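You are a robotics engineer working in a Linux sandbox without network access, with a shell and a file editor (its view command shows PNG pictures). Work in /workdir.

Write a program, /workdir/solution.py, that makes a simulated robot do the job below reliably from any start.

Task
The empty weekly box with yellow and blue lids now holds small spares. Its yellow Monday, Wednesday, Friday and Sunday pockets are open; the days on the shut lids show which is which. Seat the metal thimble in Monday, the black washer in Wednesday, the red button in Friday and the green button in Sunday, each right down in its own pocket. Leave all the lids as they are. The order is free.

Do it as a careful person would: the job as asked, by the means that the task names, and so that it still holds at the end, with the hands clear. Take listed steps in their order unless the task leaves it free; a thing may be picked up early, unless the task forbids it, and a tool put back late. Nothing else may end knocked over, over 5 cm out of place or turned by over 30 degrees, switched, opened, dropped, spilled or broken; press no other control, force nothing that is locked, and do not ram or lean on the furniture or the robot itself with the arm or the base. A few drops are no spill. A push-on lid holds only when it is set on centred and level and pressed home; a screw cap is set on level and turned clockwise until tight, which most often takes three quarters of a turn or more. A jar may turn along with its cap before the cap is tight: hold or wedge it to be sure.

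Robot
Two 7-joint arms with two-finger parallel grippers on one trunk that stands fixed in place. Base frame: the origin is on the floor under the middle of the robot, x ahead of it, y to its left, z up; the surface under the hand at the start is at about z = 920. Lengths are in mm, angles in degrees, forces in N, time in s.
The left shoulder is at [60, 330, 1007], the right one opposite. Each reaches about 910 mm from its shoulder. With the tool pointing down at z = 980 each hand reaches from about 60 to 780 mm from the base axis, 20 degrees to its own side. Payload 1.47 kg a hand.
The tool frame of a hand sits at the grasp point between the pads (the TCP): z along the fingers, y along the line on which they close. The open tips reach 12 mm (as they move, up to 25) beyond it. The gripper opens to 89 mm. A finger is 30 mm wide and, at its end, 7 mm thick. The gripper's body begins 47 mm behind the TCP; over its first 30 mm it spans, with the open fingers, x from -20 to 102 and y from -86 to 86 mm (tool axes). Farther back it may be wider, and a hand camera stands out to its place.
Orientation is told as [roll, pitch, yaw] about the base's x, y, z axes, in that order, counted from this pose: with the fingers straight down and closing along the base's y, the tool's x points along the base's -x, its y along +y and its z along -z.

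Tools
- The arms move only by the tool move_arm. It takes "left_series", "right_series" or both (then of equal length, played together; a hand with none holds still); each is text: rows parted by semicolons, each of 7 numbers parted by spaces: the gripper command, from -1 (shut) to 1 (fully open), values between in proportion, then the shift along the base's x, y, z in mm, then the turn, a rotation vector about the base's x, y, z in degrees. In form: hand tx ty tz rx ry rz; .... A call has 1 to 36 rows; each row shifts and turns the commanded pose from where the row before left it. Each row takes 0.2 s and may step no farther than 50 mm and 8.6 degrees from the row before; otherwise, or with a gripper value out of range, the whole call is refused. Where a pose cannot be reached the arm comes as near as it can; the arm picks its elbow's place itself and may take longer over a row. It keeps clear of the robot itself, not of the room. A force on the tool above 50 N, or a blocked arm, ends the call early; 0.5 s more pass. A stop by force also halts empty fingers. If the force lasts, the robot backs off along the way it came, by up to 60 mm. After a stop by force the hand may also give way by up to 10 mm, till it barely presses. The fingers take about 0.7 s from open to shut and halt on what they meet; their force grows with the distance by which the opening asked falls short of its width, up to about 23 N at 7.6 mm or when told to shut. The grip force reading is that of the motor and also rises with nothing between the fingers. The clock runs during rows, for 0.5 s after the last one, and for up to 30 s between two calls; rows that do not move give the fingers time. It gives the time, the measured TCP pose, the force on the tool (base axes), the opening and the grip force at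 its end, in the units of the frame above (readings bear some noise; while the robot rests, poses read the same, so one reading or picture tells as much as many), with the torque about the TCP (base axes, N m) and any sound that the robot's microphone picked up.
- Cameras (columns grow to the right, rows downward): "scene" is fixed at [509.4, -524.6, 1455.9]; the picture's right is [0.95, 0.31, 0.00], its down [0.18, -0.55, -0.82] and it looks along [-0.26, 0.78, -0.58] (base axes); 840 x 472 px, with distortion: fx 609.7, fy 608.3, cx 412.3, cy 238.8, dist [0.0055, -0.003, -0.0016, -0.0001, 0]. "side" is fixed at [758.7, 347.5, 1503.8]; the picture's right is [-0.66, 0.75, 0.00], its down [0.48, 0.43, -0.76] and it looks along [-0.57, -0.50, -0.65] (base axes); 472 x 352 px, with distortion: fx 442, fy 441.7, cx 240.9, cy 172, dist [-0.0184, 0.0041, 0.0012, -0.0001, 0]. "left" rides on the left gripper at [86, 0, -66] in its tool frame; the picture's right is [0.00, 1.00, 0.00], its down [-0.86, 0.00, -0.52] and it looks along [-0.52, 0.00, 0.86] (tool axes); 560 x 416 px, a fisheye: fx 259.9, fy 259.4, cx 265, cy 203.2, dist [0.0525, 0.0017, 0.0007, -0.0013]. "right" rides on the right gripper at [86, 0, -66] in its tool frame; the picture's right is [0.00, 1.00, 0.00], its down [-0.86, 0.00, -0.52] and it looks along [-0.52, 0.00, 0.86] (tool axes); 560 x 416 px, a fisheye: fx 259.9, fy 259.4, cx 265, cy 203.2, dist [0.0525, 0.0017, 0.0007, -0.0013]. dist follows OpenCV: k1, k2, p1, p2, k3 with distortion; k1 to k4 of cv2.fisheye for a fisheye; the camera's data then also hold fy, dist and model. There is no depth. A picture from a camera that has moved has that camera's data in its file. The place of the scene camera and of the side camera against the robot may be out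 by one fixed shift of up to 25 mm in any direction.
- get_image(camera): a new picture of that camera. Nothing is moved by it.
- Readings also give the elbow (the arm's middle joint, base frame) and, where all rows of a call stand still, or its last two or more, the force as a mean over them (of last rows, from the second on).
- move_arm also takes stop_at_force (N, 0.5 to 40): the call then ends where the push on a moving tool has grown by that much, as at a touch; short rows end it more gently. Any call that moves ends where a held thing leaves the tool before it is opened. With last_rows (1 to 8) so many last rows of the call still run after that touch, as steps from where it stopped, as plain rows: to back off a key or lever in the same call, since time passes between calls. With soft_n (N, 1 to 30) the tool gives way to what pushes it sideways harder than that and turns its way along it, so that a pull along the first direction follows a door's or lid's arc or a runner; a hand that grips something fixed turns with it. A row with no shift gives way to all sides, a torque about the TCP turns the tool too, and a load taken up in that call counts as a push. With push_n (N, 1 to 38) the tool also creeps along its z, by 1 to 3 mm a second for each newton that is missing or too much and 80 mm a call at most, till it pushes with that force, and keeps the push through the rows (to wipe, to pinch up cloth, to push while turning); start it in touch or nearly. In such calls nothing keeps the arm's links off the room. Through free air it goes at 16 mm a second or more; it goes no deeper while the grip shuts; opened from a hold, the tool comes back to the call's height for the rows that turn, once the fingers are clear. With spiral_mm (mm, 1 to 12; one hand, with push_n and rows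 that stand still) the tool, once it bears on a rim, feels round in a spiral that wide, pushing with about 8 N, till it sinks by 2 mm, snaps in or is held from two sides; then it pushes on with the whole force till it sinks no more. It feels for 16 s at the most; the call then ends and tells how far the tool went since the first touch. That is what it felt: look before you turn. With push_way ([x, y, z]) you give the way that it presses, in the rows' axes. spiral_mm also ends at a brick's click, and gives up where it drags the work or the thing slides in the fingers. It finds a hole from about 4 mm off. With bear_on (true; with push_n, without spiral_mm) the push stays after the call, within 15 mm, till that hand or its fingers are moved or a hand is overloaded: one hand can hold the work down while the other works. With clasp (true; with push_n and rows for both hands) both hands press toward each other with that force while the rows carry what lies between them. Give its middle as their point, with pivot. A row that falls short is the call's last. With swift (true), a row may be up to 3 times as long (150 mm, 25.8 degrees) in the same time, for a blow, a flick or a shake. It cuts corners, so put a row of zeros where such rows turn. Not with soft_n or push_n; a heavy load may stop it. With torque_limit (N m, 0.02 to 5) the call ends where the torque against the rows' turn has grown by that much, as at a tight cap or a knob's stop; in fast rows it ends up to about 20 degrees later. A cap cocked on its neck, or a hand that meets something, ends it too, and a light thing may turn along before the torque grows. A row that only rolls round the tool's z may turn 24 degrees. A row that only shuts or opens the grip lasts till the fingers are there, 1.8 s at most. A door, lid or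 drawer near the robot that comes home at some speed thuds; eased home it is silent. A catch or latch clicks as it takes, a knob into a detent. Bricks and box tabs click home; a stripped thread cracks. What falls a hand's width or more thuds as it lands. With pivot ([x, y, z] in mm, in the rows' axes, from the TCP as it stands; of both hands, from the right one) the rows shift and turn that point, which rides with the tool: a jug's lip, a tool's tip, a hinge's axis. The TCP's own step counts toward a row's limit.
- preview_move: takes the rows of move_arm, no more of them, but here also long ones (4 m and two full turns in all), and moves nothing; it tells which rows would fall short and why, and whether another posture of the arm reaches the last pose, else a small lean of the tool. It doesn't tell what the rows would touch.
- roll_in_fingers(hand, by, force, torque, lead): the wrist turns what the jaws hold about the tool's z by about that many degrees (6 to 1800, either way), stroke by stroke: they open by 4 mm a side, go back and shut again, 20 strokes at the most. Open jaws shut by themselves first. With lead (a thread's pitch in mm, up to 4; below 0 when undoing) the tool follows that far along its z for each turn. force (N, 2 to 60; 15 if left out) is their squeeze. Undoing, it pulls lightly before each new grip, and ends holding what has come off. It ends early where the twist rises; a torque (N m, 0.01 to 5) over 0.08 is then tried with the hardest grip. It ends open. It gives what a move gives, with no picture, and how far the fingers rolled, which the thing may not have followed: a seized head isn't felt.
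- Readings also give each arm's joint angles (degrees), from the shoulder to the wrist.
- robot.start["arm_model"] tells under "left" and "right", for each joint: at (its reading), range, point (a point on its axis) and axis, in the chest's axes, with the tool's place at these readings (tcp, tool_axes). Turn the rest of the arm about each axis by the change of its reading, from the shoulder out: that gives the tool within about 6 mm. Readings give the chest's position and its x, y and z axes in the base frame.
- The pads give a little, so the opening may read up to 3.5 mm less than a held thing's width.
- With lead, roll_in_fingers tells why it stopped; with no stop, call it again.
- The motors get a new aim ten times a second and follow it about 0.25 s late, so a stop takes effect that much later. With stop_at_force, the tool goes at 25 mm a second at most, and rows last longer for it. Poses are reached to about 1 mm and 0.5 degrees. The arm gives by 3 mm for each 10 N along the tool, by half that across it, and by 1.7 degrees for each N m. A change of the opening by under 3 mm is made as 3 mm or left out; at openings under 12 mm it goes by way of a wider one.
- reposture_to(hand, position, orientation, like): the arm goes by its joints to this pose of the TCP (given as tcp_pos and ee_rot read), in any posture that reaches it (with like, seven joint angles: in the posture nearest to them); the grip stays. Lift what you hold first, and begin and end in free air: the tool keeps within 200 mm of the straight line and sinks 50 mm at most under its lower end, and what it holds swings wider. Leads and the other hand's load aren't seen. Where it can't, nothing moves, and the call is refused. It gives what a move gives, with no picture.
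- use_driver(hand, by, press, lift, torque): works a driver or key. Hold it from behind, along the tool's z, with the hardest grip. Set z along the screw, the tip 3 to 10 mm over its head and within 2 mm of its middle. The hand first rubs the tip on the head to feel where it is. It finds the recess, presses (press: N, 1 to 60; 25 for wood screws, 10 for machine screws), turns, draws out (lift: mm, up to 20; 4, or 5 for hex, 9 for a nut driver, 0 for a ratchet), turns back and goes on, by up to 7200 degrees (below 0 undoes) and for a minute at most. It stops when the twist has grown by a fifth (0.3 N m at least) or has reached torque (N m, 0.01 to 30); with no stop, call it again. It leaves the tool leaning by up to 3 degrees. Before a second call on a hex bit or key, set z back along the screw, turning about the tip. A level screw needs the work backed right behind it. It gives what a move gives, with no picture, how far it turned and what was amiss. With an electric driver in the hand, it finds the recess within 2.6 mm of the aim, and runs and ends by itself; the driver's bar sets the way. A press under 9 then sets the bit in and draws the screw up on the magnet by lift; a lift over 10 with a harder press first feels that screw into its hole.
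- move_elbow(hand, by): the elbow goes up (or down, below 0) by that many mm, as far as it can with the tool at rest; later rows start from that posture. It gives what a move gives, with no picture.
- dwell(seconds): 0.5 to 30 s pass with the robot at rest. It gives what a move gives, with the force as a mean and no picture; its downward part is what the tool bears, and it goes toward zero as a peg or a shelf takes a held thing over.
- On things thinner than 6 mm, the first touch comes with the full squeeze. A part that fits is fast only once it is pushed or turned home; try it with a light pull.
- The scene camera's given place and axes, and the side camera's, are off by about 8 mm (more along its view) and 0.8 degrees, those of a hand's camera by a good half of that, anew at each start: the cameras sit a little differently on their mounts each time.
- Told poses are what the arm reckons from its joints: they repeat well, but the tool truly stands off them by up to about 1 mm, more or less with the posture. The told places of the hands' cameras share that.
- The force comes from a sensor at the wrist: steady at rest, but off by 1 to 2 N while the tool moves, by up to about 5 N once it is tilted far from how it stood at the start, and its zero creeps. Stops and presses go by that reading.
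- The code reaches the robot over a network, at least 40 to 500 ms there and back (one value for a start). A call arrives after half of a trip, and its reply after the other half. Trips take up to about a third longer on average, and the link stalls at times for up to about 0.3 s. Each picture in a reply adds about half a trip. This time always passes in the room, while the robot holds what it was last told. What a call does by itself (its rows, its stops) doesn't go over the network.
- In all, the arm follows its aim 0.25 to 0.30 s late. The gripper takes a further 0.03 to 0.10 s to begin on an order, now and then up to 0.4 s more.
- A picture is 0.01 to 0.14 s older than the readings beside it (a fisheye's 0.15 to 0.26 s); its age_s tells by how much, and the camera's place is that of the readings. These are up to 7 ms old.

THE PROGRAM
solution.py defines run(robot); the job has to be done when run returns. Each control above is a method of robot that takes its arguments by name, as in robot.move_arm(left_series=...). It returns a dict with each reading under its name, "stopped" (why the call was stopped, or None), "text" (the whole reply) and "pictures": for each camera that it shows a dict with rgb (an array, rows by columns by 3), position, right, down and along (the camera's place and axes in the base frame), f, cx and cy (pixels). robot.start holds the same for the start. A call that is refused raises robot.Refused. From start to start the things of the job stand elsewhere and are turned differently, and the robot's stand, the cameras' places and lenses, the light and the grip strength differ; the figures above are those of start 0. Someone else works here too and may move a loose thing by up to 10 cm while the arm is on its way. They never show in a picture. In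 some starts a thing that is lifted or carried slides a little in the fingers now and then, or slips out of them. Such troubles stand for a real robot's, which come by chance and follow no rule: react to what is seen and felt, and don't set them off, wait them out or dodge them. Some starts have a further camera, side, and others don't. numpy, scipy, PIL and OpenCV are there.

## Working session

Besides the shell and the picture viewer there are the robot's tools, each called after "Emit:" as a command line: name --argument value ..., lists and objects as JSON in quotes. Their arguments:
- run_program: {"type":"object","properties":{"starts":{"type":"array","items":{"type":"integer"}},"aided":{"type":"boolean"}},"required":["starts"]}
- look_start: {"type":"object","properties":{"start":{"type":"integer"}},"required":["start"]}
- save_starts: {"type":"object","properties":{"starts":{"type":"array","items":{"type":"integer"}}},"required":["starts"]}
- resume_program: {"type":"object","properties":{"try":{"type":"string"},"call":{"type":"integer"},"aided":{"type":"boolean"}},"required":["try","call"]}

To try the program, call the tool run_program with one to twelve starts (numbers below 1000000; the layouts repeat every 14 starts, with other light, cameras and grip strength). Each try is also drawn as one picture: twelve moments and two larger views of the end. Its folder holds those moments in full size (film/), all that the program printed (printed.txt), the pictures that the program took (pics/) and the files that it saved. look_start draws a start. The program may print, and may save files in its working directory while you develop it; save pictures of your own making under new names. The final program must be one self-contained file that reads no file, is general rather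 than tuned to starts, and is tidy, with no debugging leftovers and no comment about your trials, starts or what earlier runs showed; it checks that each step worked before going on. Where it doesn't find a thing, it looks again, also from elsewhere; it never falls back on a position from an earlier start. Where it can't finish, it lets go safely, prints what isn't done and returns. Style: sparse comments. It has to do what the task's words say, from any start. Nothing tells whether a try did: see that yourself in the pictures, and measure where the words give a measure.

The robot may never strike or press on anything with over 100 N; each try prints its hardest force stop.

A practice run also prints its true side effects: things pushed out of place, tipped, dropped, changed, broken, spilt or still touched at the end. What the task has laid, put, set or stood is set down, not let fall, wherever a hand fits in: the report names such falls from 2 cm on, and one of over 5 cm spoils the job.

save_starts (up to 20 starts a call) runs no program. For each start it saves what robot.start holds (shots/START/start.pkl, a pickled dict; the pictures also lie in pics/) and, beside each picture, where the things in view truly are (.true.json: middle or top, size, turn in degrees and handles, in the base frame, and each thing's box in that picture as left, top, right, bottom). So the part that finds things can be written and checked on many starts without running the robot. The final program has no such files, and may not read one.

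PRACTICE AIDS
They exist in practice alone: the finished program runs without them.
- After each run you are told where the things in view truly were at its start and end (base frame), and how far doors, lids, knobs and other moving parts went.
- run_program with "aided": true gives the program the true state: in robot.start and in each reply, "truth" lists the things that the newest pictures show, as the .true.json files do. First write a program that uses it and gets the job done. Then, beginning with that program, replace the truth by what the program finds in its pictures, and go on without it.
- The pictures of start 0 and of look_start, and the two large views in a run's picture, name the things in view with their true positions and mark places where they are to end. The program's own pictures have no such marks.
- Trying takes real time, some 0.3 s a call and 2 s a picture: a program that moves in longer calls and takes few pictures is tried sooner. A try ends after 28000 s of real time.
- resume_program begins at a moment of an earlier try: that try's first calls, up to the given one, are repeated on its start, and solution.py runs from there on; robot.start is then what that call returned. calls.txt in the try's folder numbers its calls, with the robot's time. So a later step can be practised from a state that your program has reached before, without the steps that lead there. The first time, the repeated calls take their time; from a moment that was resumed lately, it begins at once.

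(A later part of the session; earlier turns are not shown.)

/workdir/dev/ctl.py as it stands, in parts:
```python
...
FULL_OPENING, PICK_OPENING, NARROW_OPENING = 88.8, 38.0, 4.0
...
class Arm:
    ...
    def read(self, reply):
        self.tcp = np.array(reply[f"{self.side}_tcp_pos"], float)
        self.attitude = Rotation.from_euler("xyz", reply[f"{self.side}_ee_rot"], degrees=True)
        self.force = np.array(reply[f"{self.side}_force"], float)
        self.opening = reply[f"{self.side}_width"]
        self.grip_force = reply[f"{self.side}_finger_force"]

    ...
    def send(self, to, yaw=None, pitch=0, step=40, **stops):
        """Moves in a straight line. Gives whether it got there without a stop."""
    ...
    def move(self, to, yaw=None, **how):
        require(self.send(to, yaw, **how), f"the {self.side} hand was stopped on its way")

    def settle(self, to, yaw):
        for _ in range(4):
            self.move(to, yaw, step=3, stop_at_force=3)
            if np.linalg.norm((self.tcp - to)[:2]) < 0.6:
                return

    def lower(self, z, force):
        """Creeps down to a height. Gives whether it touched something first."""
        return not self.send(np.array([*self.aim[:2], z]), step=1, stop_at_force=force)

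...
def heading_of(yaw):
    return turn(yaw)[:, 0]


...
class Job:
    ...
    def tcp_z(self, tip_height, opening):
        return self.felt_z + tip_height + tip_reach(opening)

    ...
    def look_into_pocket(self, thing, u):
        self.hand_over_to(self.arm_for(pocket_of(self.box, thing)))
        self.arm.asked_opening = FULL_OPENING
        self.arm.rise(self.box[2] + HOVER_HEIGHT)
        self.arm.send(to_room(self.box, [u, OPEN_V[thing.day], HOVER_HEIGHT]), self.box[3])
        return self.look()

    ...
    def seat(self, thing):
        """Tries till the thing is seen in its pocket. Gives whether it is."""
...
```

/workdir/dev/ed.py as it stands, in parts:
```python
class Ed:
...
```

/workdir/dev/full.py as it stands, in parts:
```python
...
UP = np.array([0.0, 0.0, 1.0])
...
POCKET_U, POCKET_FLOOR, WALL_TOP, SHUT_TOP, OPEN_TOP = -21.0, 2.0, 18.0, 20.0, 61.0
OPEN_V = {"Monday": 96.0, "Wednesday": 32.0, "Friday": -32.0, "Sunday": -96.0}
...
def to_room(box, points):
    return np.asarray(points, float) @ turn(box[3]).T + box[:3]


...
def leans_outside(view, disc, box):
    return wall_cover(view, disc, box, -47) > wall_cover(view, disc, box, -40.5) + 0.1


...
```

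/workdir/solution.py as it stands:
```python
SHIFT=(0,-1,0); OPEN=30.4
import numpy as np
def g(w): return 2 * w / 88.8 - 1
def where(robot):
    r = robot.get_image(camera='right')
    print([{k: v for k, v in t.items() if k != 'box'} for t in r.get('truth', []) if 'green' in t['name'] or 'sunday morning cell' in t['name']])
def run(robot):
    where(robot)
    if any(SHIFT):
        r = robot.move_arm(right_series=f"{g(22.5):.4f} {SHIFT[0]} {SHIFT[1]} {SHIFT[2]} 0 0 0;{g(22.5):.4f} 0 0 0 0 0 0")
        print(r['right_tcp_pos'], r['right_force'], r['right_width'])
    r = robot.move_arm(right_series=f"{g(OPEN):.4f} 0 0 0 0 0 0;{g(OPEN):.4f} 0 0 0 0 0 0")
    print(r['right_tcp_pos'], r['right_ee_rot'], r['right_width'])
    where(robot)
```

```bash
cd /workdir/dev && wc -l vis.py ctl.py && cat ctl.py
```

```text
  489 vis.py
  433 ctl.py
  922 total


# ---------------------------------------------------------------- the arms

SHOULDERS = {"left": np.array([60.0, 330.0]), "right": np.array([60.0, -330.0])}
EASY_REACH = 600.0
FULL_OPENING, PICK_OPENING, NARROW_OPENING = 88.8, 38.0, 4.0


class Setback(Exception):
    """A step did not work out."""


def require(condition, otherwise):
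    if not condition:
        raise Setback(otherwise)


class Arm:
    def __init__(self, robot, side):
        self.robot, self.side = robot, side
        self.outward = 1 if side == "left" else -1
        self.mount = np.zeros(6)
        self.asked_opening = FULL_OPENING
        self.read(robot.start)
        self.aim = self.tcp

    def read(self, reply):
        self.tcp = np.array(reply[f"{self.side}_tcp_pos"], float)
        self.attitude = Rotation.from_euler("xyz", reply[f"{self.side}_ee_rot"], degrees=True)
        self.force = np.array(reply[f"{self.side}_force"], float)
        self.opening = reply[f"{self.side}_width"]
        self.grip_force = reply[f"{self.side}_finger_force"]

    def holds(self):
        return self.opening > self.asked_opening + 1.2 or self.grip_force > 2.5

    def distance(self, points):
        return max(np.linalg.norm(point[:2] - SHOULDERS[self.side]) for point in points)

    def series(self, to, yaw, pitch, step):
        shift, spin = to - self.aim, np.zeros(3)
        if yaw is not None:
            attitude = Rotation.from_euler("yz", [pitch, yaw], degrees=True)
            spin = (attitude * self.attitude.inv()).as_rotvec(degrees=True)
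        count = min(math.ceil(max(np.linalg.norm(shift) / step, np.linalg.norm(spin) / 8, 1)), 35)
        grip = 2 * self.asked_opening / FULL_OPENING - 1
        rows = [[grip, *shift / count, *spin / count]] * count + [[grip] + [0] * 6]
        return {f"{self.side}_series": ";".join(" ".join(f"{value:.4f}" for value in row) for row in rows)}

    def reaches(self, to, yaw):
        return "fall short" not in self.robot.preview_move(**self.series(to, yaw, 0, 40))["text"]

    def send(self, to, yaw=None, pitch=0, step=40, **stops):
        """Moves in a straight line. Gives whether it got there without a stop."""
        reply = self.robot.move_arm(**self.series(to, yaw, pitch, step), **stops)
        self.read(reply)
        arrived = reply["stopped"] is None and np.linalg.norm(self.tcp - to) < 4
        # Counting half of each miss takes out the arm's steady offset without chasing its play.
        self.aim = (to + self.tcp) / 2 if arrived else self.tcp
        return arrived

    def move(self, to, yaw=None, **how):
        require(self.send(to, yaw, **how), f"the {self.side} hand was stopped on its way")

    def settle(self, to, yaw):
        for _ in range(4):
            self.move(to, yaw, step=3, stop_at_force=3)
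            if np.linalg.norm((self.tcp - to)[:2]) < 0.6:
                return

    def lower(self, z, force):
        """Creeps down to a height. Gives whether it touched something first."""
        return not self.send(np.array([*self.aim[:2], z]), step=1, stop_at_force=force)

    def rise(self, z):
        if self.tcp[2] < z - 5:
            self.send(np.array([*self.aim[:2], z]), step=25)

    def grip(self, opening):
        self.asked_opening = opening
        self.send(self.aim)

    def look(self):
        picture = self.robot.get_image(camera=self.side)["pictures"][self.side]
        return View(picture, self.mount, self.tcp, self.attitude.as_matrix() @ np.diag([-1, 1, -1]), self.opening)

    def park(self):
        place = np.array([300, self.outward * 380, COUNTER_Z + 230])
        if np.linalg.norm(self.tcp - place) > 10:
            self.rise(COUNTER_Z + 180)
            self.asked_opening = FULL_OPENING
            self.send(place, 0)


# ---------------------------------------------------------------- planning

LANE_U, LANE_V = -85.0, 155.0


def heading_of(yaw):
    return turn(yaw)[:, 0]


def footprint(tcp, yaw, thick, margin=0.0):
    """Points on the counter's level under both fingers, opened for a pick."""
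    along = np.linspace(-1, 1, 9) * (FINGER_HALF_WIDTH + margin)
    across = PICK_OPENING / 2 + np.linspace(0, thick + margin, 5)
    return tcp + cuboid(along, np.r_[across, -across], [0]) @ turn(yaw).T


def gap_to(points, middle, half):
    beyond = np.abs(points[:, :2] - middle) - half
    return (np.linalg.norm(np.maximum(beyond, 0), axis=1) + np.minimum(beyond.max(1), 0)).min()


def room_for_fingers(box, tcp, yaw):
    """The least gap between the fingers, with their tips on the counter, and the box or its open lids."""
    gaps = []
    for low, _, thick in FINGER:
        points = to_box(box, footprint(tcp, yaw, thick))
        gaps.append(gap_to(points, (-4.5, 0), (4, BOX_HALF[1])))
        if low <= SHUT_TOP:
            gaps.append(gap_to(points, (0, 0), BOX_HALF))
    return min(gaps)


def grips(arm, view, box, spot):
    """The ways in which the fingers fit round a thing, the best first: a yaw, and how far it is ahead of the TCP."""
    counter = view.cues(spot.point)["counter"]
    rated = []
    for yaw, ahead in itertools.product(box[3] + arm.outward * np.arange(-30, 150, 15), (AHEAD, 9.0, -9.0)):
        tcp = spot.point - ahead * heading_of(yaw)
        room = room_for_fingers(box, tcp, yaw)
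        px = view.project(footprint(tcp, yaw, FINGER[1][2], margin=4))
        clutter = np.mean((1 - sample(counter, px)) * view.shows(px))
        askew = 0 if spot.heading is None else abs(math.sin(math.radians(yaw - spot.heading)))
        awkward = abs(yaw - box[3]) / 200 + abs(ahead - AHEAD) / 8
        if room > 1:
            rated.append((min(room, 9) / 6 - 3 * clutter - 3 * askew - awkward, yaw, ahead))
    return [grip for _, *grip in sorted(rated, reverse=True)]


def way_to_pocket(box, thing, tcp, yaw):
    """The u, v and yaw of each stop from a grip to before the thing's pocket: round the box, never over it."""
    u, v, _ = to_box(box, tcp)
    way = [(u, v, yaw)]
    if u > -BOX_HALF[0] and abs(v) < LANE_V:
        v = math.copysign(LANE_V, v)
        way.append((u, v, yaw))
    if not LANE_U - 30 < u < LANE_U + 3:
        way.append((LANE_U, v, yaw))
    return way + [(LANE_U, OPEN_V[thing.day], box[3])]


# ---------------------------------------------------------------- the job

# Heights over the counter: of the TCP for looking, of the fingertips for letting go, of clutter to carry things over.
SURVEY_HEIGHT, HOVER_HEIGHT, LOW_HEIGHT, RELEASE_HEIGHT, CLUTTER_HEIGHT = 180.0, 100.0, 55.0, 21.6, 35.0
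# Places of the TCP in the box's frame, with v and yaw counted toward the arm's own side.
CALIBRATION_POSES = ((-31, 20, 100, -30, 0), (-31, 20, 100, 60, 0), (-51, 20, 110, 0, -20), (-60, 60, 180, 0, 0))
SURVEY_PLACES = ((-60, 60), (-170, 40), (-130, 240), (20, 220))
ATTEMPTS = 8

# A thing in the hand: the opening on it, how far it is ahead of the TCP, and how far it may hang below the fingertips.
Hold = namedtuple("Hold", "thing opening ahead hang")


class Job:
    def __init__(self, robot):
        self.arms = [Arm(robot, side) for side in SHOULDERS]
        self.arm = None
        self.box = None
        self.box_views = None
        self.handled = set()
        self.way_back = []
        self.felt_z = None

    def sight_box(self):
        """Gets a first idea of the box's pose, from where the hands stand or else from a sweep over the counter."""
        for place in (None, (480, 60), (600, 60), (380, 60), (480, 280)):
            for arm in self.arms:
                if place is not None:
                    self.park_all_but(arm)
                    arm.send(np.array([place[0], arm.outward * place[1], COUNTER_Z + 230]), 0)
                box = find_box(arm.look(), None, free_height=True)
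                if box is not None:
                    self.box = np.array([*box[:2], COUNTER_Z, box[3]])
                    return
        raise Setback("the box was not found")

    def park_all_but(self, arm):
        for other in self.arms:
            if other is not arm:
                other.park()

    def hand_over_to(self, arm):
        """Makes an arm the working one, and learns from views of the box how its camera really sits."""
        if arm is self.arm:
            return
        self.arm = None
        self.park_all_but(arm)
        arm.mount, views, boxes = np.zeros(6), [], []
        for u, v, h, yaw, pitch in CALIBRATION_POSES:
            arm.send(to_room(self.box, [u, arm.outward * v, h]), self.box[3] + arm.outward * yaw, pitch)
            view = arm.look()
            box = find_box(view, self.box, free_height=True)
            if box is not None:
                views.append(view)
                boxes.append(box)
        result = calibrate(views, boxes, self.felt_z) if len(views) >= 3 else None
        if result is None:
            self.box = None
            raise Setback(f"the {arm.side} camera's views of the box don't agree")
        arm.mount, self.box = result
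        self.arm, self.box_views = arm, (views, boxes)

    def note_counter(self, z):
        """Takes the counter's felt height, which also pins down the camera's place better than sight alone."""
        require(self.felt_z is None or z < self.felt_z + 2.5, "the fingers came down on something")
        self.felt_z = self.box[2] = z
        result = calibrate(*self.box_views, z)
        if result is not None:
            self.arm.mount = result[0]

    def arm_for(self, *points):
        arm = self.arm
        if arm and arm.distance(points) < EASY_REACH and arm.reaches(points[0] + HOVER_HEIGHT * UP, self.box[3]):
            return arm
        return min(self.arms, key=lambda arm: arm.distance(points))

    def look(self):
        """A view from the working hand. The box's pose is brought up to date if the view shows it."""
        view = self.arm.look()
        box = find_box(view, self.box)
        if box is not None:
            self.box = box
        return view

    def find(self, view, thing, centre, half):
        return find_thing(view, thing, self.box, centre, half, may_lie=thing in self.handled)

    def sightings(self, thing):
        """Surveys the counter from place after place, and yields each view and spot where the thing seems to show."""
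        first = self.arm or self.arm_for(pocket_of(self.box, thing))
        for arm in sorted(self.arms, key=lambda arm: arm is not first):
            for u, v in SURVEY_PLACES:
                self.hand_over_to(arm)
                arm.asked_opening = FULL_OPENING
                arm.send(to_room(self.box, [u, arm.outward * v, SURVEY_HEIGHT]), self.box[3])
                view = self.look()
                spot = self.find(view, thing, to_room(self.box, [-100, 0, 0]), (190, 400))
                if spot is not None:
                    yield view, spot

    def hover_over(self, thing):
        """Brings the working hand over the thing, following it if it is moved. Gives two views and its spot, or None."""
        for survey, spot in self.sightings(thing):
            for _ in range(4):
                self.hand_over_to(self.arm_for(spot.point, pocket_of(self.box, thing)))
                self.arm.asked_opening = PICK_OPENING
                self.arm.send(spot.point + HOVER_HEIGHT * UP, self.box[3])
                view = self.look()
                spot, before = self.find(view, thing, spot.point, (130, 130)), spot
                if spot is None:
                    break
                if np.linalg.norm(spot.point - before.point) < 25:
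                    return (survey, view), spot
        return None

    def approach(self, thing, spot, yaw, ahead):
        """Brings the open fingers just over the thing. Gives its spot as seen from there."""
        arm, tcp = self.arm, spot.point - ahead * heading_of(yaw)
        arm.move(tcp + HOVER_HEIGHT * UP, yaw)
        arm.move(tcp + LOW_HEIGHT * UP, yaw, step=5, stop_at_force=4)
        view = arm.look()
        if view.without(self.box).shows(inner_pixels(view, thing, spot)).mean() < 0.9:
            return spot
        seen = self.find(view, thing, spot.point, (20, 20))
        if seen is None and spot.heading is not None:
            return spot
        require(seen is not None and np.linalg.norm(seen.point - spot.point) < 7, "it is no longer where it was seen")
        return seen

    def take(self, thing, spot, yaw, ahead):
        """Feels for the counter with the fingertips, backs off to the thing's grip height and shuts on it."""
        arm, reach = self.arm, tip_reach(PICK_OPENING)
        arm.move(spot.point - ahead * heading_of(yaw) + (reach + 6) * UP, yaw, step=5, stop_at_force=4)
        require(arm.lower(self.box[2] + reach - 8, 2.5), "the counter was not felt")
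        self.note_counter(arm.tcp[2] - reach)
        may_lie = thing is THIMBLE and thing in self.handled
        grip_at, widest = (2.0, math.hypot(thing.width, thing.height)) if may_lie else (thing.grip_at, thing.width)
        grasp = np.array([*arm.aim[:2], self.tcp_z(grip_at, thing.width)])
        arm.move(grasp, yaw)
        self.handled.add(thing)
        self.way_back = [(grasp, yaw)]
        arm.grip(thing.width - thing.squeeze)
        if arm.holds() and arm.grip_force < 8:
            arm.grip(arm.asked_opening - 3)
        require(arm.holds() and arm.opening < widest + 1.2 and arm.force[2] < 5, "the grip did not sit right")
        if ahead < 0:
            self.way_back = [(grasp + 25 * heading_of(yaw), yaw)]
            raise Setback("it has to be drawn away from the box first")
        return Hold(thing, arm.opening, ahead, grip_at + 6 if thing is THIMBLE else 0)

    def tcp_z(self, tip_height, opening):
        return self.felt_z + tip_height + tip_reach(opening)

    def carry(self, hold, u, v, yaw, over):
        """Carries the thing no higher than it takes to clear what is that tall, so that a slip drops it little."""
        arm = self.arm
        to = to_room(self.box, [u, v, 0])
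        to[2] = self.tcp_z(over + 3.3 + hold.hang, arm.opening)
        arrived = arm.send(to, yaw, step=20)
        require(arm.holds(), "it slipped out of the fingers")
        require(abs(arm.opening - hold.opening) < (2.0 if hold.thing is THIMBLE else 0.8), "it shifted in the fingers")
        require(arrived, "the hand was stopped while carrying it")
        self.way_back.append((to, yaw))

    def fetch(self, thing, views, spot):
        """Picks the thing up and brings it before its pocket. Gives the hold, and the height that it clears."""
        grip = next((grip for grip in grips(self.arm, views[-1], self.box, spot)
                     if self.arm.reaches(spot.point + LOW_HEIGHT * UP, grip[0])), None)
        require(grip is not None, "there is no room for the fingers round it")
        yaw, ahead = grip
        spot = self.approach(thing, spot, yaw, ahead)
        way = way_to_pocket(self.box, thing, spot.point - ahead * heading_of(yaw), yaw)
        clear = way_is_clear(views, self.box, to_room(self.box, [(u, v, 0) for u, v, _ in way]))
        over = DISC_HEIGHT if clear else CLUTTER_HEIGHT
        hold = self.take(thing, spot, yaw, ahead)
        for stop in way:
            self.carry(hold, *stop, over)
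        return hold, over

    def put_in(self, hold, over):
        arm, thing = self.arm, hold.thing
        view = arm.look()
        require(still_there(view, self.box), "the box is no longer where it was seen")
        offset = None if thing is THIMBLE else held_offset(view, thing, self.box, hold.ahead)
        ahead, beside = (hold.ahead, 0) if offset is None else offset
        require(ahead > 1.5, "it sits too far back in the fingers")
        u, v = POCKET_U - max(ahead + 1, 5), OPEN_V[thing.day] - beside
        for stop in (LANE_U, u):
            self.carry(hold, stop, v, self.box[3], max(over, SHUT_TOP))
        view = arm.look()
        box = fit_box(view, self.box, fewest_lids=2)
        require(box is not None or still_there(view, self.box), "the box is no longer where it was seen")
        self.box = self.box if box is None else box
        release_z = self.tcp_z(RELEASE_HEIGHT, arm.opening)
        arm.settle(np.array([*to_room(self.box, [u, v, 0])[:2], min(arm.aim[2], release_z + 5)]), self.box[3])
        if arm.lower(release_z, 2):
            require(arm.tcp[2] < release_z + 2, "it met something above the pocket")
        arm.grip(arm.opening + 6)
        arm.move(arm.aim - 5 * heading_of(self.box[3]) + 55 * UP, step=20)

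    def back_off(self):
        """Sets a held thing down where it was taken from, and lifts the hand clear."""
        arm = self.arm
        if arm is None:
            return
        for to, yaw in self.way_back[:0:-1]:
            if arm.holds():
                arm.send(to, yaw, step=20)
        if arm.holds():
            arm.send(*self.way_back[0], step=4, stop_at_force=3)
        if arm.asked_opening < PICK_OPENING:
            arm.grip(PICK_OPENING)
        arm.rise(COUNTER_Z + HOVER_HEIGHT)

    def look_into_pocket(self, thing, u):
        self.hand_over_to(self.arm_for(pocket_of(self.box, thing)))
        self.arm.asked_opening = FULL_OPENING
        self.arm.rise(self.box[2] + HOVER_HEIGHT)
        self.arm.send(to_room(self.box, [u, OPEN_V[thing.day], HOVER_HEIGHT]), self.box[3])
        return self.look()

    def is_seated(self, thing):
        return any(in_pocket(self.look_into_pocket(thing, u), thing, self.box) for u in (15, -5))

    def dislodge(self, disc):
        """Sweeps the fingertips over the front wall of a disc's pocket, to topple it if it has caught there."""
        view = self.look_into_pocket(disc, -5)
        ends = (-25.5, -70) if leans_outside(view, disc, self.box) else (-70, -25.5)
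        start, end = (to_room(self.box, [u, OPEN_V[disc.day], 0]) * [1, 1, 0] for u in ends)
        arm, yaw, z = self.arm, self.box[3], self.tcp_z(WALL_TOP + 1.2, NARROW_OPENING)
        arm.asked_opening = NARROW_OPENING
        arm.move(start + arm.aim[2] * UP, yaw)
        arm.settle(start + (z + 10) * UP, yaw)
        arm.lower(z, 2)
        arm.send(end + arm.aim[2] * UP, yaw, step=3, stop_at_force=4)
        arm.send(arm.aim - 5 * heading_of(yaw) + 55 * UP, step=20)

    def seat(self, thing):
        """Tries till the thing is seen in its pocket. Gives whether it is."""
        sweeps_left = 0 if thing is THIMBLE else 2
        for attempt in range(ATTEMPTS + 1):
            try:
                if self.box is None:
                    self.sight_box()
                if thing in self.handled and self.is_seated(thing):
                    return True
                if attempt == ATTEMPTS:
                    break
                found = self.hover_over(thing)
                if found:
                    self.put_in(*self.fetch(thing, *found))
                elif thing in self.handled and sweeps_left:
                    sweeps_left -= 1
                    self.dislodge(thing)
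                else:
                    print(f"{thing.name}: it was not found")
                    break
            except Setback as setback:
                print(f"{thing.name}: {setback}")
                self.back_off()
        return False


def run(robot):
    job, left = Job(robot), list(THINGS)
    try:
        # The second round is for a thing that another one lay in the way of.
        for thing in THINGS + THINGS:
            if thing in left and job.seat(thing):
                left.remove(thing)
    except robot.Refused as refusal:
        print(f"The robot refused a move: {refusal}")
        job.back_off()
    job.park_all_but(None)
    for thing in left:
        print(f"Not done: the {thing.name} is not seated in {thing.day}.")
    if not left:
        print("All four things are seated.")
```

```bash
cd /workdir/dev && cat vis.py
```

```text
"""Seats a thimble, a washer and two buttons in the open pockets of a weekly pill box.

Lengths are in mm, angles in degrees. The fingers don't fit into a pocket, so each thing is
held at the very fingertips and let go with the tips just above the shut lids.
"""
import copy
import itertools
import math
from collections import namedtuple

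import cv2
import numpy as np
from scipy.optimize import least_squares
from scipy.spatial.transform import Rotation

COUNTER_Z = 920.0
UP = np.array([0.0, 0.0, 1.0])


# ---------------------------------------------------------------- shapes

def turn(yaw):
    return Rotation.from_euler("z", yaw, degrees=True).as_matrix()


def unit(v):
    return v / (np.linalg.norm(v, axis=-1, keepdims=True) + 1e-9)


def cuboid(xs, ys, zs):
    return np.array([[x, y, z] for x in xs for y in ys for z in zs], float)


def lathe(*rings):
    angles = np.linspace(0, 2 * np.pi, 32, endpoint=False)
    return np.array([[r * np.cos(a), r * np.sin(a), h] for r, h in rings for a in angles])


def lid(v, angle):
    plate = cuboid((-41.5, 0.3), (-15.05, 15.05), (-0.85, 0.85))
    return Rotation.from_euler("y", angle, degrees=True).apply(plate) + [-3.0, v, 19.15]


# The box's frame: u runs from the yellow row to the blue row, v from Sunday to Monday, h up from its foot.
# A box pose is x, y, the z of its foot, and yaw.
BOX_HALF = np.array([44.5, 113.0])
POCKET_U, POCKET_FLOOR, WALL_TOP, SHUT_TOP, OPEN_TOP = -21.0, 2.0, 18.0, 20.0, 61.0
OPEN_V = {"Monday": 96.0, "Wednesday": 32.0, "Friday": -32.0, "Sunday": -96.0}
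SHUT_V = (64.0, 0.0, -64.0)
LIDS = [lid(v, 0) for v in SHUT_V] + [lid(v, 85) for v in OPEN_V.values()]
BOX_PIECES = ([cuboid((-43, 43), (v - 16, v + 16), (0, SHUT_TOP)) for v in range(-96, 97, 32)]
              + [cuboid((-9, 0), (v - 16, v + 16), (SHUT_TOP, OPEN_TOP)) for v in OPEN_V.values()])

# colour names the cue that sets a thing off. grip_at is how far above its foot the fingertips take it; below
# zero they brush the counter, which keeps them from riding up over a disc's rim.
# The jaws are sent to its width less squeeze: no farther, so that they don't flick it away if it slips.
Thing = namedtuple("Thing", "name day colour width height grip_at squeeze")
THIMBLE = Thing("thimble", "Monday", "metal", 19.0, 21.0, 7.5, 6.0)
DISC_HEIGHT = 4.0
DISCS = (Thing("black washer", "Wednesday", "black", 22.0, DISC_HEIGHT, -0.7, 4.0),
         Thing("red button", "Friday", "red", 25.0, DISC_HEIGHT, -0.7, 2.5),
         Thing("green button", "Sunday", "green", 25.0, DISC_HEIGHT, -0.7, 2.5))
THINGS = (THIMBLE, *DISCS)

# Where a thing is: the point under its middle, how well it fitted, and the heading of a thimble on its side.
Spot = namedtuple("Spot", "point score heading")


def shape_of(thing, heading=None):
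    if thing is not THIMBLE:
        return lathe((thing.width / 2 - 0.5, 1), (thing.width / 2 - 0.5, thing.height - 1))
    shape = lathe((9.3, 0), (7.6, 15), (6.0, 18.5), (3.0, 20.6))
    if heading is None:
        return shape
    shape = Rotation.from_euler("yz", [96, heading], degrees=True).apply(shape - 10 * UP)
    return shape - shape[:, 2].min() * UP


def to_room(box, points):
    return np.asarray(points, float) @ turn(box[3]).T + box[:3]


def to_box(box, points):
    return (np.asarray(points, float) - box[:3]) @ turn(box[3])


def pocket_of(box, thing):
    return to_room(box, [POCKET_U, OPEN_V[thing.day], POCKET_FLOOR])


# A finger, piece by piece: from and to which height above its tip, and how thick.
FINGER = ((0, 20, 7), (20, 42, 11), (42, 54, 20), (54, 80, 33))
FINGER_HALF_WIDTH = 15.0
# A thing is taken this far ahead of the TCP, so that the fingers stay off the open lid when it is over its pocket.
AHEAD = 6.0


def tip_reach(opening):
    """How far the fingertips stand beyond the TCP; their linkage swings them out as they shut."""
    return math.sqrt(55.0 ** 2 - (opening / 2 - 8.9) ** 2) - 30.0


# ---------------------------------------------------------------- pictures

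def sample(image, px):
    flat = px.astype(np.float32).reshape(-1, px.shape[-2], 2)
    return cv2.remap(image, flat, None, cv2.INTER_LINEAR, borderValue=0).reshape(px.shape[:-1] + image.shape[2:])


def level_grid(centre, half, z, step):
    xs, ys = (c + np.arange(-h, h + step / 2, step) for c, h in zip(centre, half))
    return np.stack(np.meshgrid(xs, ys, [z], indexing="ij"), -1)[:, :, 0]


def masked_mean(image, shown, area):
    """The mean of what is shown under the area laid on each pixel, and which share of it is shown."""
    kernel = area.astype(np.float32) / area.sum()
    share = cv2.filter2D(shown, -1, kernel, borderType=cv2.BORDER_CONSTANT)
    total = cv2.filter2D(image * shown, -1, kernel, borderType=cv2.BORDER_CONSTANT)
    return total / np.maximum(share, 0.05), share


def ramp(image, low, high):
    return np.clip((image - low) / (high - low), 0, 1).astype(np.float32)


class View:
    """A hand camera's picture. mount corrects the camera's told place: a shift and a turn in its own axes."""

    def __init__(self, picture, mount, tcp, tool_axes, opening):
        self.told_position = np.array(picture["position"], float)
        self.told_axes = np.array([picture["right"], picture["down"], picture["along"]], float)
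        self.focal = np.array([picture["f"], picture["fy"]])
        self.centre = np.array([picture["cx"], picture["cy"]])
        self.dist = picture["dist"]
        self.tcp, self.tool_axes, self.opening = tcp, tool_axes, opening
        self.rgb = cv2.GaussianBlur(picture["rgb"].astype(np.float32), (0, 0), 0.7)
        r, g, b = np.moveaxis(self.rgb, 2, 0)
        self.yellow = cv2.morphologyEx((np.minimum(r, g) - b) / (g + b + 40), cv2.MORPH_CLOSE, np.ones((5, 5)))
        self.blue = (b - r) / (r + b + 40)
        self.set_mount(mount)
        self.mask_gripper()

    def set_mount(self, mount):
        self.position = self.told_position + mount[:3] @ self.told_axes
        self.axes = Rotation.from_rotvec(mount[3:], degrees=True).as_matrix() @ self.told_axes

    def project(self, points):
        q = (points - self.position) @ self.axes.T
        r = np.hypot(q[..., 0], q[..., 1]) + 1e-9
        angle = np.minimum(np.arctan2(r, q[..., 2]), 1.5)
        bent = angle * np.polyval([*self.dist[::-1], 1.0], angle ** 2)
        return q[..., :2] * (bent / r)[..., None] * self.focal + self.centre

    def mask_gripper(self):
        """shown is 1 where the picture shows the room, 0 on the gripper and outside the lens's circle."""
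        mask = np.zeros(self.rgb.shape[:2], np.uint8)
        cv2.circle(mask, tuple(int(c) for c in self.centre), int(1.12 * self.focal[0]), 1, -1)
        mask[int(0.86 * len(mask)):] = 0
        tip, half = tip_reach(self.opening), self.opening / 2
        for low, high, thick in FINGER:
            for side in (-1, 1):
                piece = cuboid((-FINGER_HALF_WIDTH, FINGER_HALF_WIDTH), (side * half, side * (half + thick)),
                               (tip - low, tip - high))
                self.blot(mask, self.tcp + piece @ self.tool_axes.T)
        self.shown = cv2.erode(mask, np.ones((5, 5)), borderValue=0).astype(np.float32)

    def blot(self, mask, corners):
        cv2.fillConvexPoly(mask, cv2.convexHull(self.project(corners).round().astype(np.int32)), 0)

    def without(self, box):
        """The same view with the box masked, too."""
        view = copy.copy(self)
        view.shown = self.shown.copy()
        for corners in BOX_PIECES:
            self.blot(view.shown, to_room(box, corners))
        return view

    def shows(self, px):
        return (sample(self.shown, px) > 0.9).astype(np.float32)

    def cues(self, near):
        """Colour cues, balanced on the counter's colour round a point."""
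        px = self.project(level_grid(near, (130, 130), near[2], 5))
        colours = sample(self.rgb, px)[self.shows(px) > 0]
        if len(colours) < 50:
            colours = self.rgb[self.shown > 0]
        bright = colours[colours.sum(1) >= np.percentile(colours.sum(1), 35)]
        r, g, b = np.moveaxis(self.rgb / np.median(bright, 0), 2, 0)
        total = r + g + b + 0.15
        light = np.log(total / 3.15)
        tint = (np.maximum(np.maximum(r, g), b) - np.minimum(np.minimum(r, g), b)) / total
        warmth = np.log((r + g + 0.06) / (2 * b + 0.06))
        span = int(np.clip(16 * self.focal[0] / np.linalg.norm(near - self.position), 7, 31))
        glint = cv2.morphologyEx(light, cv2.MORPH_TOPHAT, cv2.getStructuringElement(cv2.MORPH_ELLIPSE, (span, span)))
        return {"red": (r - np.maximum(g, b)) / total / 0.4, "green": (g - np.maximum(r, b)) / total / 0.15,
                "black": -light, "metal": warmth / 0.12 - light / 0.8,
                "light": light, "tint": tint, "warmth": warmth, "glint": glint,
                "counter": ramp(-tint, -0.11, -0.06) * ramp(light, -1.0, -0.7)}


# ---------------------------------------------------------------- finding the box

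def lid_outlines(view, box):
    """Points on the yellow lids' silhouettes: box-frame places, outward pixel normals, lid numbers."""
    eye = to_box(box, view.position)
    hulls = [cv2.convexHull(view.project(to_room(box, corners)).astype(np.float32)) for corners in LIDS]
    found = []
    for number, corners in enumerate(LIDS):
        middle = corners.mean(0)
        faces = {(bit, on): corners[[i for i in range(8) if i & bit == on]].mean(0)
                 for bit in (1, 2, 4) for on in (0, bit)}
        facing = {key: (face - middle) @ (eye - face) > 0 for key, face in faces.items()}
        for i, bit in ((i, bit) for i in range(8) for bit in (2, 4) if not i & bit):
            if sum(facing[other, i & other] for other in (1, 2, 4) if other != bit) != 1:
                continue
            points = np.linspace(corners[i], corners[i | bit], 11)[1:-1]
            px = view.project(to_room(box, points))
            normals = unit(np.gradient(px, axis=0))[:, ::-1] * [1, -1]
            normals *= np.sign((px[4] - view.project(to_room(box, middle))) @ normals[4])
            for point, outside, normal in zip(points, px + 2 * normals, normals):
                if all(cv2.pointPolygonTest(hull, tuple(outside), True) < -4
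                       for other, hull in enumerate(hulls) if other != number):
                    found.append((*point, *normal, number))
    found = np.array(found).reshape(-1, 6)
    return found[:, :3], found[:, 3:5], found[:, 5].astype(int)


Edges = namedtuple("Edges", "points px normals tried hit")


def lid_edges(view, box, reach):
    """Looks up to reach pixels across the lids' outlines for the end of the yellow. tried and hit count by lid."""
    points, normals, numbers = lid_outlines(view, box)
    if not len(points):
        return Edges(points, normals, normals, np.zeros(len(LIDS)), np.zeros(len(LIDS)))
    px = view.project(to_room(box, points))
    offsets = np.arange(-reach - 1.5, reach + 1.6, 0.5)
    lines = px[:, None] + offsets[:, None] * normals[:, None]
    tried = view.shows(lines).min(1) > 0
    profile = sample(view.yellow, lines)
    fall = profile[:, :-4] - profile[:, 4:]
    best = fall[:, 1:-1].argmax(1) + 1
    before, peak, after = (fall[np.arange(len(px)), best + k] for k in (-1, 0, 1))
    hit = tried & (peak > 0.055) & (peak >= before) & (peak >= after)
    offset = offsets[best + 2] + 0.25 * (after - before) / (2 * peak - before - after + 1e-6)
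    counts = (np.bincount(numbers[which], minlength=len(LIDS)) for which in (tried, hit))
    return Edges(points[hit], (px + offset[:, None] * normals)[hit], normals[hit], *counts)


def edge_misses(view, box, edges):
    return ((view.project(to_room(box, edges.points)) - edges.px) * edges.normals).sum(1)


def fit_box(view, box, free_height=False, fewest_lids=3):
    """Draws a box pose onto the lids' edges. Gives None unless the lids in sight then fit."""
    box = np.array(box, float)
    stiffness = np.array([0.02, 0.02, 0.02 if free_height else 30.0, 0.05])
    for reach in (8, 6, 4, 3):
        edges = lid_edges(view, box, reach)
        if len(edges.px) < 30:
            return None
        box = box + least_squares(lambda d: np.r_[edge_misses(view, box + d, edges), d * stiffness],
                                  np.zeros(4), loss="soft_l1", f_scale=0.5).x
    edges = lid_edges(view, box, 3)
    in_sight = edges.tried >= 12
    # An open lid may stand before something yellow, so only the shut ones must each show.
    missing = (in_sight & (edges.hit < 0.3 * edges.tried))[:len(SHUT_V)]
    fits = (in_sight.sum() >= fewest_lids and edges.hit.sum() >= 0.7 * edges.tried.sum() and not missing.any()
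            and np.median(np.abs(edge_misses(view, box, edges))) < 1.3)
    return box if fits else None


def still_there(view, box):
    """Whether the lids' edges that a view shows, however few, are where the box's pose puts them."""
    edges = lid_edges(view, box, 6)
    return edges.hit.sum() >= 0.6 * edges.tried.sum()


def rough_box(view, foot_z):
    """The best match, at any yaw, for three shut yellow lids beside a blue row; None if there is none."""
    step = 3.0
    grid = level_grid((520, 0), (330, 510), foot_z + SHUT_TOP, step)
    px = view.project(grid)
    shown = view.shows(px)
    yellow, blue = ramp(sample(view.yellow, px), 0.13, 0.25), ramp(sample(view.blue, px), -0.02, 0.08)
    patch = level_grid((0, 0), (150, 150), 0, step)
    best, best_score = None, 0.12
    for yaw in range(-180, 180, 5):
        u, v, _ = np.moveaxis(patch @ turn(yaw), 2, 0)
        row = (np.abs(u + 23.5) < 19) & (np.abs(v) < 144)
        shut = row & (np.min([np.abs(v - at) for at in SHUT_V], 0) < 15)
        on_lids, share = masked_mean(yellow, shown, shut)
        between = masked_mean(yellow, shown, row & ~shut & (u < -18))[0]
        behind = masked_mean(blue, shown, (np.abs(u - 24) < 20) & (np.abs(v) < BOX_HALF[1]))[0]
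        score = np.maximum(on_lids - 0.7 * between, 0) * np.minimum(behind, 0.6) * np.minimum(share + 0.3, 1)
        at = np.unravel_index(score.argmax(), score.shape)
        if score[at] > best_score:
            best, best_score = np.array([*grid[at][:2], foot_z, yaw]), score[at]
    return best


def find_box(view, last, free_height=False):
    """The box's pose, near its last one or else anywhere in the view; None if it isn't seen."""
    box = None if last is None else fit_box(view, last, free_height)
    if box is None:
        rough = rough_box(view, COUNTER_Z if last is None else last[2])
        box = None if rough is None else fit_box(view, rough, free_height)
    return box


def calibrate(views, boxes, felt_z=None):
    """The camera's mount and the box's pose that explain all the views together, or None if none do."""
    views = [copy.copy(view) for view in views]
    edges = [lid_edges(view, box, 4) for view, box in zip(views, boxes)]

    def misses(x):
        for view in views:
            view.set_mount(x[:6])
        priors = [x[:3] / 10, x[3:6], [] if felt_z is None else np.full(100, x[8] - felt_z)]
        return np.concatenate([edge_misses(view, x[6:], e) for view, e in zip(views, edges)] + priors)

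    x = np.r_[np.zeros(6), boxes[0]]
    for _ in range(2):
        x = least_squares(misses, x, loss="soft_l1", f_scale=0.5).x
        worst = np.percentile(np.abs(misses(x)), 80)
        for view in views:
            view.mask_gripper()
        edges = [lid_edges(view, x[6:], 3) for view in views]
    if worst > 1.5 or any(e.hit.sum() < 0.6 * e.tried.sum() for e in edges):
        return None
    return x[:6], x[6:]


# ---------------------------------------------------------------- finding the things

def outline(view, points, count=48):
    """Evenly spaced pixels on a convex shape's silhouette, and their outward normals."""
    hull = cv2.convexHull(view.project(points).astype(np.float32))[:, 0]
    ring = np.vstack([hull, hull[:1]])
    length = np.r_[0, np.cumsum(np.linalg.norm(np.diff(ring, axis=0), axis=1))]
    at = np.linspace(0, length[-1], count, endpoint=False)
    px = np.stack([np.interp(at, length, ring[:, k]) for k in (0, 1)], 1)
    normals = unit(np.roll(px, -1, 0) - np.roll(px, 1, 0))[:, ::-1] * [1, -1]
    return px, normals * np.sign(((px - px.mean(0)) * normals).sum())


def fit_shape(view, cue, shape, point, reach):
    """Slides a shape on its level till the cue drops best across its silhouette. Gives its point and a score to 1."""
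    point, score = np.array(point, float), 0.0
    for span, step in ((reach, 1.0), (1.0, 0.25)):
        shifts = level_grid((0, 0), (span, span), 0, step).reshape(-1, 3)
        middle = point + shape.mean(0)
        px, normals = outline(view, point + shape)
        px = px + (view.project(middle + shifts) - view.project(middle))[:, None]
        inner, outer = px - 1.5 * normals, px + 1.5 * normals
        shown = view.shows(inner) * view.shows(outer)
        drop = np.tanh(2 * (sample(cue, inner) - sample(cue, outer)))
        scores = (drop * shown).sum(1) / np.maximum(shown.sum(1), 0.5 * len(normals))
        point, score = point + shifts[scores.argmax()], scores.max()
    return point, float(score)


def fit_thing(view, cue, thing, point, reach, may_lie):
    spot = Spot(*fit_shape(view, cue, shape_of(thing), point, reach), None)
    if thing is THIMBLE and may_lie:
        lying = max((Spot(*fit_shape(view, cue, shape_of(thing, heading), spot.point, 5), heading)
                     for heading in range(0, 360, 20)), key=lambda s: s.score)
        if lying.score > spot.score + 0.05:
            return lying
    return spot


def inner_pixels(view, thing, spot):
    px, _ = outline(view, spot.point + shape_of(thing, spot.heading))
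    return px.mean(0) + np.linspace(0.1, 0.8, 8)[:, None, None] * (px - px.mean(0))


def within(view, cues, thing, spot):
    """The cues' values inside a spot's silhouette, or None if much of it is hidden."""
    px = inner_pixels(view, thing, spot)
    shown = view.shows(px) > 0
    return {name: sample(cue, px)[shown] for name, cue in cues.items()} if shown.mean() > 0.7 else None


def looks_like(thing, spot, inside):
    if inside is None:
        return False
    light, tint = np.median(inside["light"]), np.median(inside["tint"])
    if thing is THIMBLE:
        # Only its dome is sure to glint; on its side it has to be told by its outline.
        distinct = inside["glint"].max() > 0.28 or (spot.heading is not None and spot.score > 0.7)
        return distinct and light > -0.9 and np.percentile(inside["tint"], 85) < 0.14
    if thing.colour == "black":
        return light < -1.3 and tint < 0.12
    return np.median(inside[thing.colour]) > 0.5


def find_thing(view, thing, box, centre, half, may_lie=False):
    """The thing's best match on the counter within half of centre, or None."""
    view, step, radius = view.without(box), 1.5, thing.width / 2
    cues = view.cues(np.array([*centre[:2], box[2]]))
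    grid = level_grid(centre, np.add(half, 25), box[2] + 0.6 * thing.height, step)
    px = view.project(grid)
    shown = view.shows(px)
    flat = {name: sample(cue, px) for name, cue in cues.items()}
    if thing is THIMBLE:
        # It mirrors the counter, so it shows a deeper shade of the counter's own colour.
        warmth = cv2.morphologyEx(flat["warmth"], cv2.MORPH_CLOSE, np.ones((7, 7)))
        usual = cv2.medianBlur((ramp(warmth, -0.5, 0.5) * 255).astype(np.uint8), 31) / 255 - 0.5
        grey = ramp(-flat["tint"], -0.17, -0.12) * ramp(flat["light"], -1.2, -0.9)
        strength, cue = ramp(warmth - usual, 0.015, 0.07) * grey, cues["metal"]
    elif thing.colour == "black":
        strength, cue = ramp(flat["black"], 0.8, 1.3) * ramp(-flat["tint"], -0.2, -0.12), cues["black"]
    else:
        strength, cue = ramp(flat[thing.colour], 0.25, 0.65), cues[thing.colour] + cues["black"] / 2
    distance = np.linalg.norm(level_grid((0, 0), (30, 30), 0, step), axis=2)
    ring = (distance > radius + 5) & (distance < radius + 12)
    filled, share = masked_mean(strength, shown, distance < radius - 1)
    around = masked_mean(strength, shown, ring)[0]
    bare = masked_mean(flat["counter"], shown, ring)[0]
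    behind = to_box(box, grid)[..., 0] - BOX_HALF[0]
    promise = (filled - around) * (bare > 0.6) * (share > 0.6) * (behind < 60)
    peaks = np.argwhere((promise == cv2.dilate(promise, np.ones((11, 11)))) & (promise > 0.6))
    spots = []
    for at in sorted(map(tuple, peaks), key=lambda at: -promise[at])[:6]:
        spot = fit_thing(view, cue, thing, [*grid[at][:2], box[2]], 7, may_lie)
        # The thimble's outline is faint, but in the shade behind the box only a clear one counts.
        needed = 0.55 if thing is THIMBLE and behind[at] < 0 else 0.78
        if spot.score > needed and looks_like(thing, spot, within(view, cues, thing, spot)):
            spots.append((spot.score + promise[at] + bare[at], spot))
    return max(spots, key=lambda s: s[0])[1] if spots else None


def on_box(view, box, cue, centre, half, h):
    """A cue's values on a level patch of the box."""
    patch = to_room(box, level_grid(centre, half, h, 0.5))
    return sample(view.cues(to_room(box, [-100, 0, 0]))[cue], view.project(patch))


def wall_cover(view, disc, box, u):
    """Which share of a strip along the top of its pocket's front wall shows a disc's colour."""
    strip = on_box(view, box, disc.colour, (u, OPEN_V[disc.day]), (1.5, 12), WALL_TOP + 1)
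    return (strip > (1.6 if disc.colour == "black" else 0.25)).mean()


def leans_outside(view, disc, box):
    return wall_cover(view, disc, box, -47) > wall_cover(view, disc, box, -40.5) + 0.1


def in_pocket(view, thing, box):
    """Whether the grey pocket shows the thimble's shine or hue, or a disc's colour on its floor and not on its wall."""
    centre = POCKET_U, OPEN_V[thing.day]
    if thing is THIMBLE:
        return ((on_box(view, box, "light", centre, (16, 12), WALL_TOP) > -0.35).mean() > 0.03
                or np.median(on_box(view, box, "warmth", centre, (14, 11), 15)) > 0.16)
    level, share = (2.1, 0.38) if thing.colour == "black" else (0.25, 0.28)
    floor = on_box(view, box, thing.colour, centre, (16, 12), POCKET_FLOOR + thing.height)
    return (floor > level).mean() > share and wall_cover(view, thing, box, -41.5) < 0.35


def held_offset(view, thing, box, ahead):
    """Where a held disc sits ahead of and beside the TCP, along the box's u and v; None if that doesn't show."""
    expected = view.tcp + turn(box[3]) @ [ahead, 0, -tip_reach(view.opening)]
    cue = view.cues(np.array([*view.tcp[:2], box[2]]))["black"]
    point, score = fit_shape(view, cue, shape_of(thing), expected, 8)
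    ahead, beside, _ = (point - view.tcp) @ turn(box[3])
    return np.array([ahead, beside]) if score > 0.75 and abs(beside) < 2.5 else None


def way_is_clear(views, box, way):
    """Whether the views show only bare counter and flat things along a way of points."""
    middle, half = (way.min(0) + way.max(0)) / 2, np.ptp(way, axis=0)[:2] / 2 + 50
    grid = level_grid(middle, half, box[2], 3)
    swept = np.zeros(grid.shape[:2], bool)
    for start, end in zip(way, way[1:]):
        along, across = (grid - start) @ unit(end - start), (grid - start) @ np.cross(UP, unit(end - start))
        swept |= (along > 0) & (along < np.linalg.norm(end - start) + 34) & (np.abs(across) < 34)
    swept &= (np.abs(to_box(box, grid)[..., :2]) > BOX_HALF + 15).any(-1)
    swept &= np.linalg.norm(grid - way[0], axis=-1) > 32
    unseen, taken = np.ones_like(swept), np.zeros_like(swept)
    for view in views:
        px = view.project(grid)
        shown = cv2.erode(view.without(box).shows(px), np.ones((5, 5))) > 0
        unseen &= ~shown
        taken |= shown & (sample(view.cues(middle)["counter"], px) < 0.5)
        for spot in filter(None, (find_thing(view, disc, box, middle, half) for disc in DISCS)):
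            swept &= np.linalg.norm(grid - spot.point, axis=-1) > 19
    return not cv2.erode((swept & (unseen | taken)).astype(np.uint8), np.ones((3, 3))).any()
```

```bash
cd /workdir/dev && cat ed.py build.sh && python3 - <<'E'
from ed import Ed
e=Ed('ctl.py')
s=open('ctl.py').read()
a=s.index("    def dislodge(self, disc):")
b=s.index("    def seat(self, thing):")
new='''    def sweep(self, disc, start, end, wall_top):
        """Draws the fingertips just over a wall of a disc's pocket, between two places: u, and v from its middle."""
        start, end = (to_room(self.box, [u, OPEN_V[disc.day] + v, 0]) * [1, 1, 0] for u, v in (start, end))
        arm, yaw, z = self.arm, self.box[3], self.tcp_z(wall_top + 1.2, NARROW_OPENING)
        arm.asked_opening = NARROW_OPENING
        arm.move(start + arm.aim[2] * UP, yaw)
        arm.settle(start + (z + 10) * UP, yaw)
        arm.lower(z, 2)
        arm.send(end + arm.aim[2] * UP, yaw, step=3, stop_at_force=4)
        arm.send(arm.aim - 5 * heading_of(yaw) + 55 * UP, step=20)

    def dislodge(self, disc):
        """Topples a disc that may have caught on a wall of its pocket."""
        if leans_outside(self.look_into_pocket(disc, -5), disc, self.box):
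            self.sweep(disc, (SWEEP_U, 0), (-70, 0), WALL_TOP)
        else:
            self.sweep(disc, (-70, 0), (SWEEP_U, 0), WALL_TOP)
            for side in (1, -1):
                self.sweep(disc, (SWEEP_U, 30 * side), (SWEEP_U, 3 * side), SHUT_TOP)

'''
s=s[:a]+new+s[b:]
s=s.replace("ATTEMPTS = 8\n","SWEEP_U = -25.5\nATTEMPTS = 8\n")
open('ctl.py','w').write(s)
E
./build.sh; ls /workdir/runs | tail -30
```

```text
class Ed:
    def __init__(s,f): s.f=f; s.s=open(f).read()
    def rep(s,a,b):
        assert s.s.count(a)==1,(s.s.count(a),a); s.s=s.s.replace(a,b); return s
    def span(s,a,b,new):
        i=s.s.index(a); j=s.s.index(b,i) if b else len(s.s); s.s=s.s[:i]+new+s.s[j:]; return s
    def save(s): open(s.f,'w').write(s.s)
#!/bin/bash
cd /workdir/dev
if [ "$1" = final ]; then cat vis.py ctl.py > ../solution.py
elif [ "$1" = chaos ]; then (cat vis.py ctl.py devlog.py; echo; echo "$2"; cat chaos.py) > ../solution.py
else cat vis.py ctl.py devlog.py > ../solution.py; fi
cat vis.py ctl.py > full.py
python3 -m py_compile ../solution.py && (python3 -m pyflakes full.py 2>/dev/null; wc -l ../solution.py)
977 ../solution.py
023_start2002
023_start4201
023_start4605
023_start4807
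023_start4908
023_start5312
024_start4807
025_start4807
026_start2103
026_start2305
026_start2608
026_start4201
026_start4605
026_start4807
026_start4908
026_start5312
027_start6001
027_start6102
027_start6203
027_start6304
027_start6405
027_start6506
027_start6607
027_start6708
027_start6809
027_start6910
027_start7011
027_start7112
028_start6001
029_start6001
```

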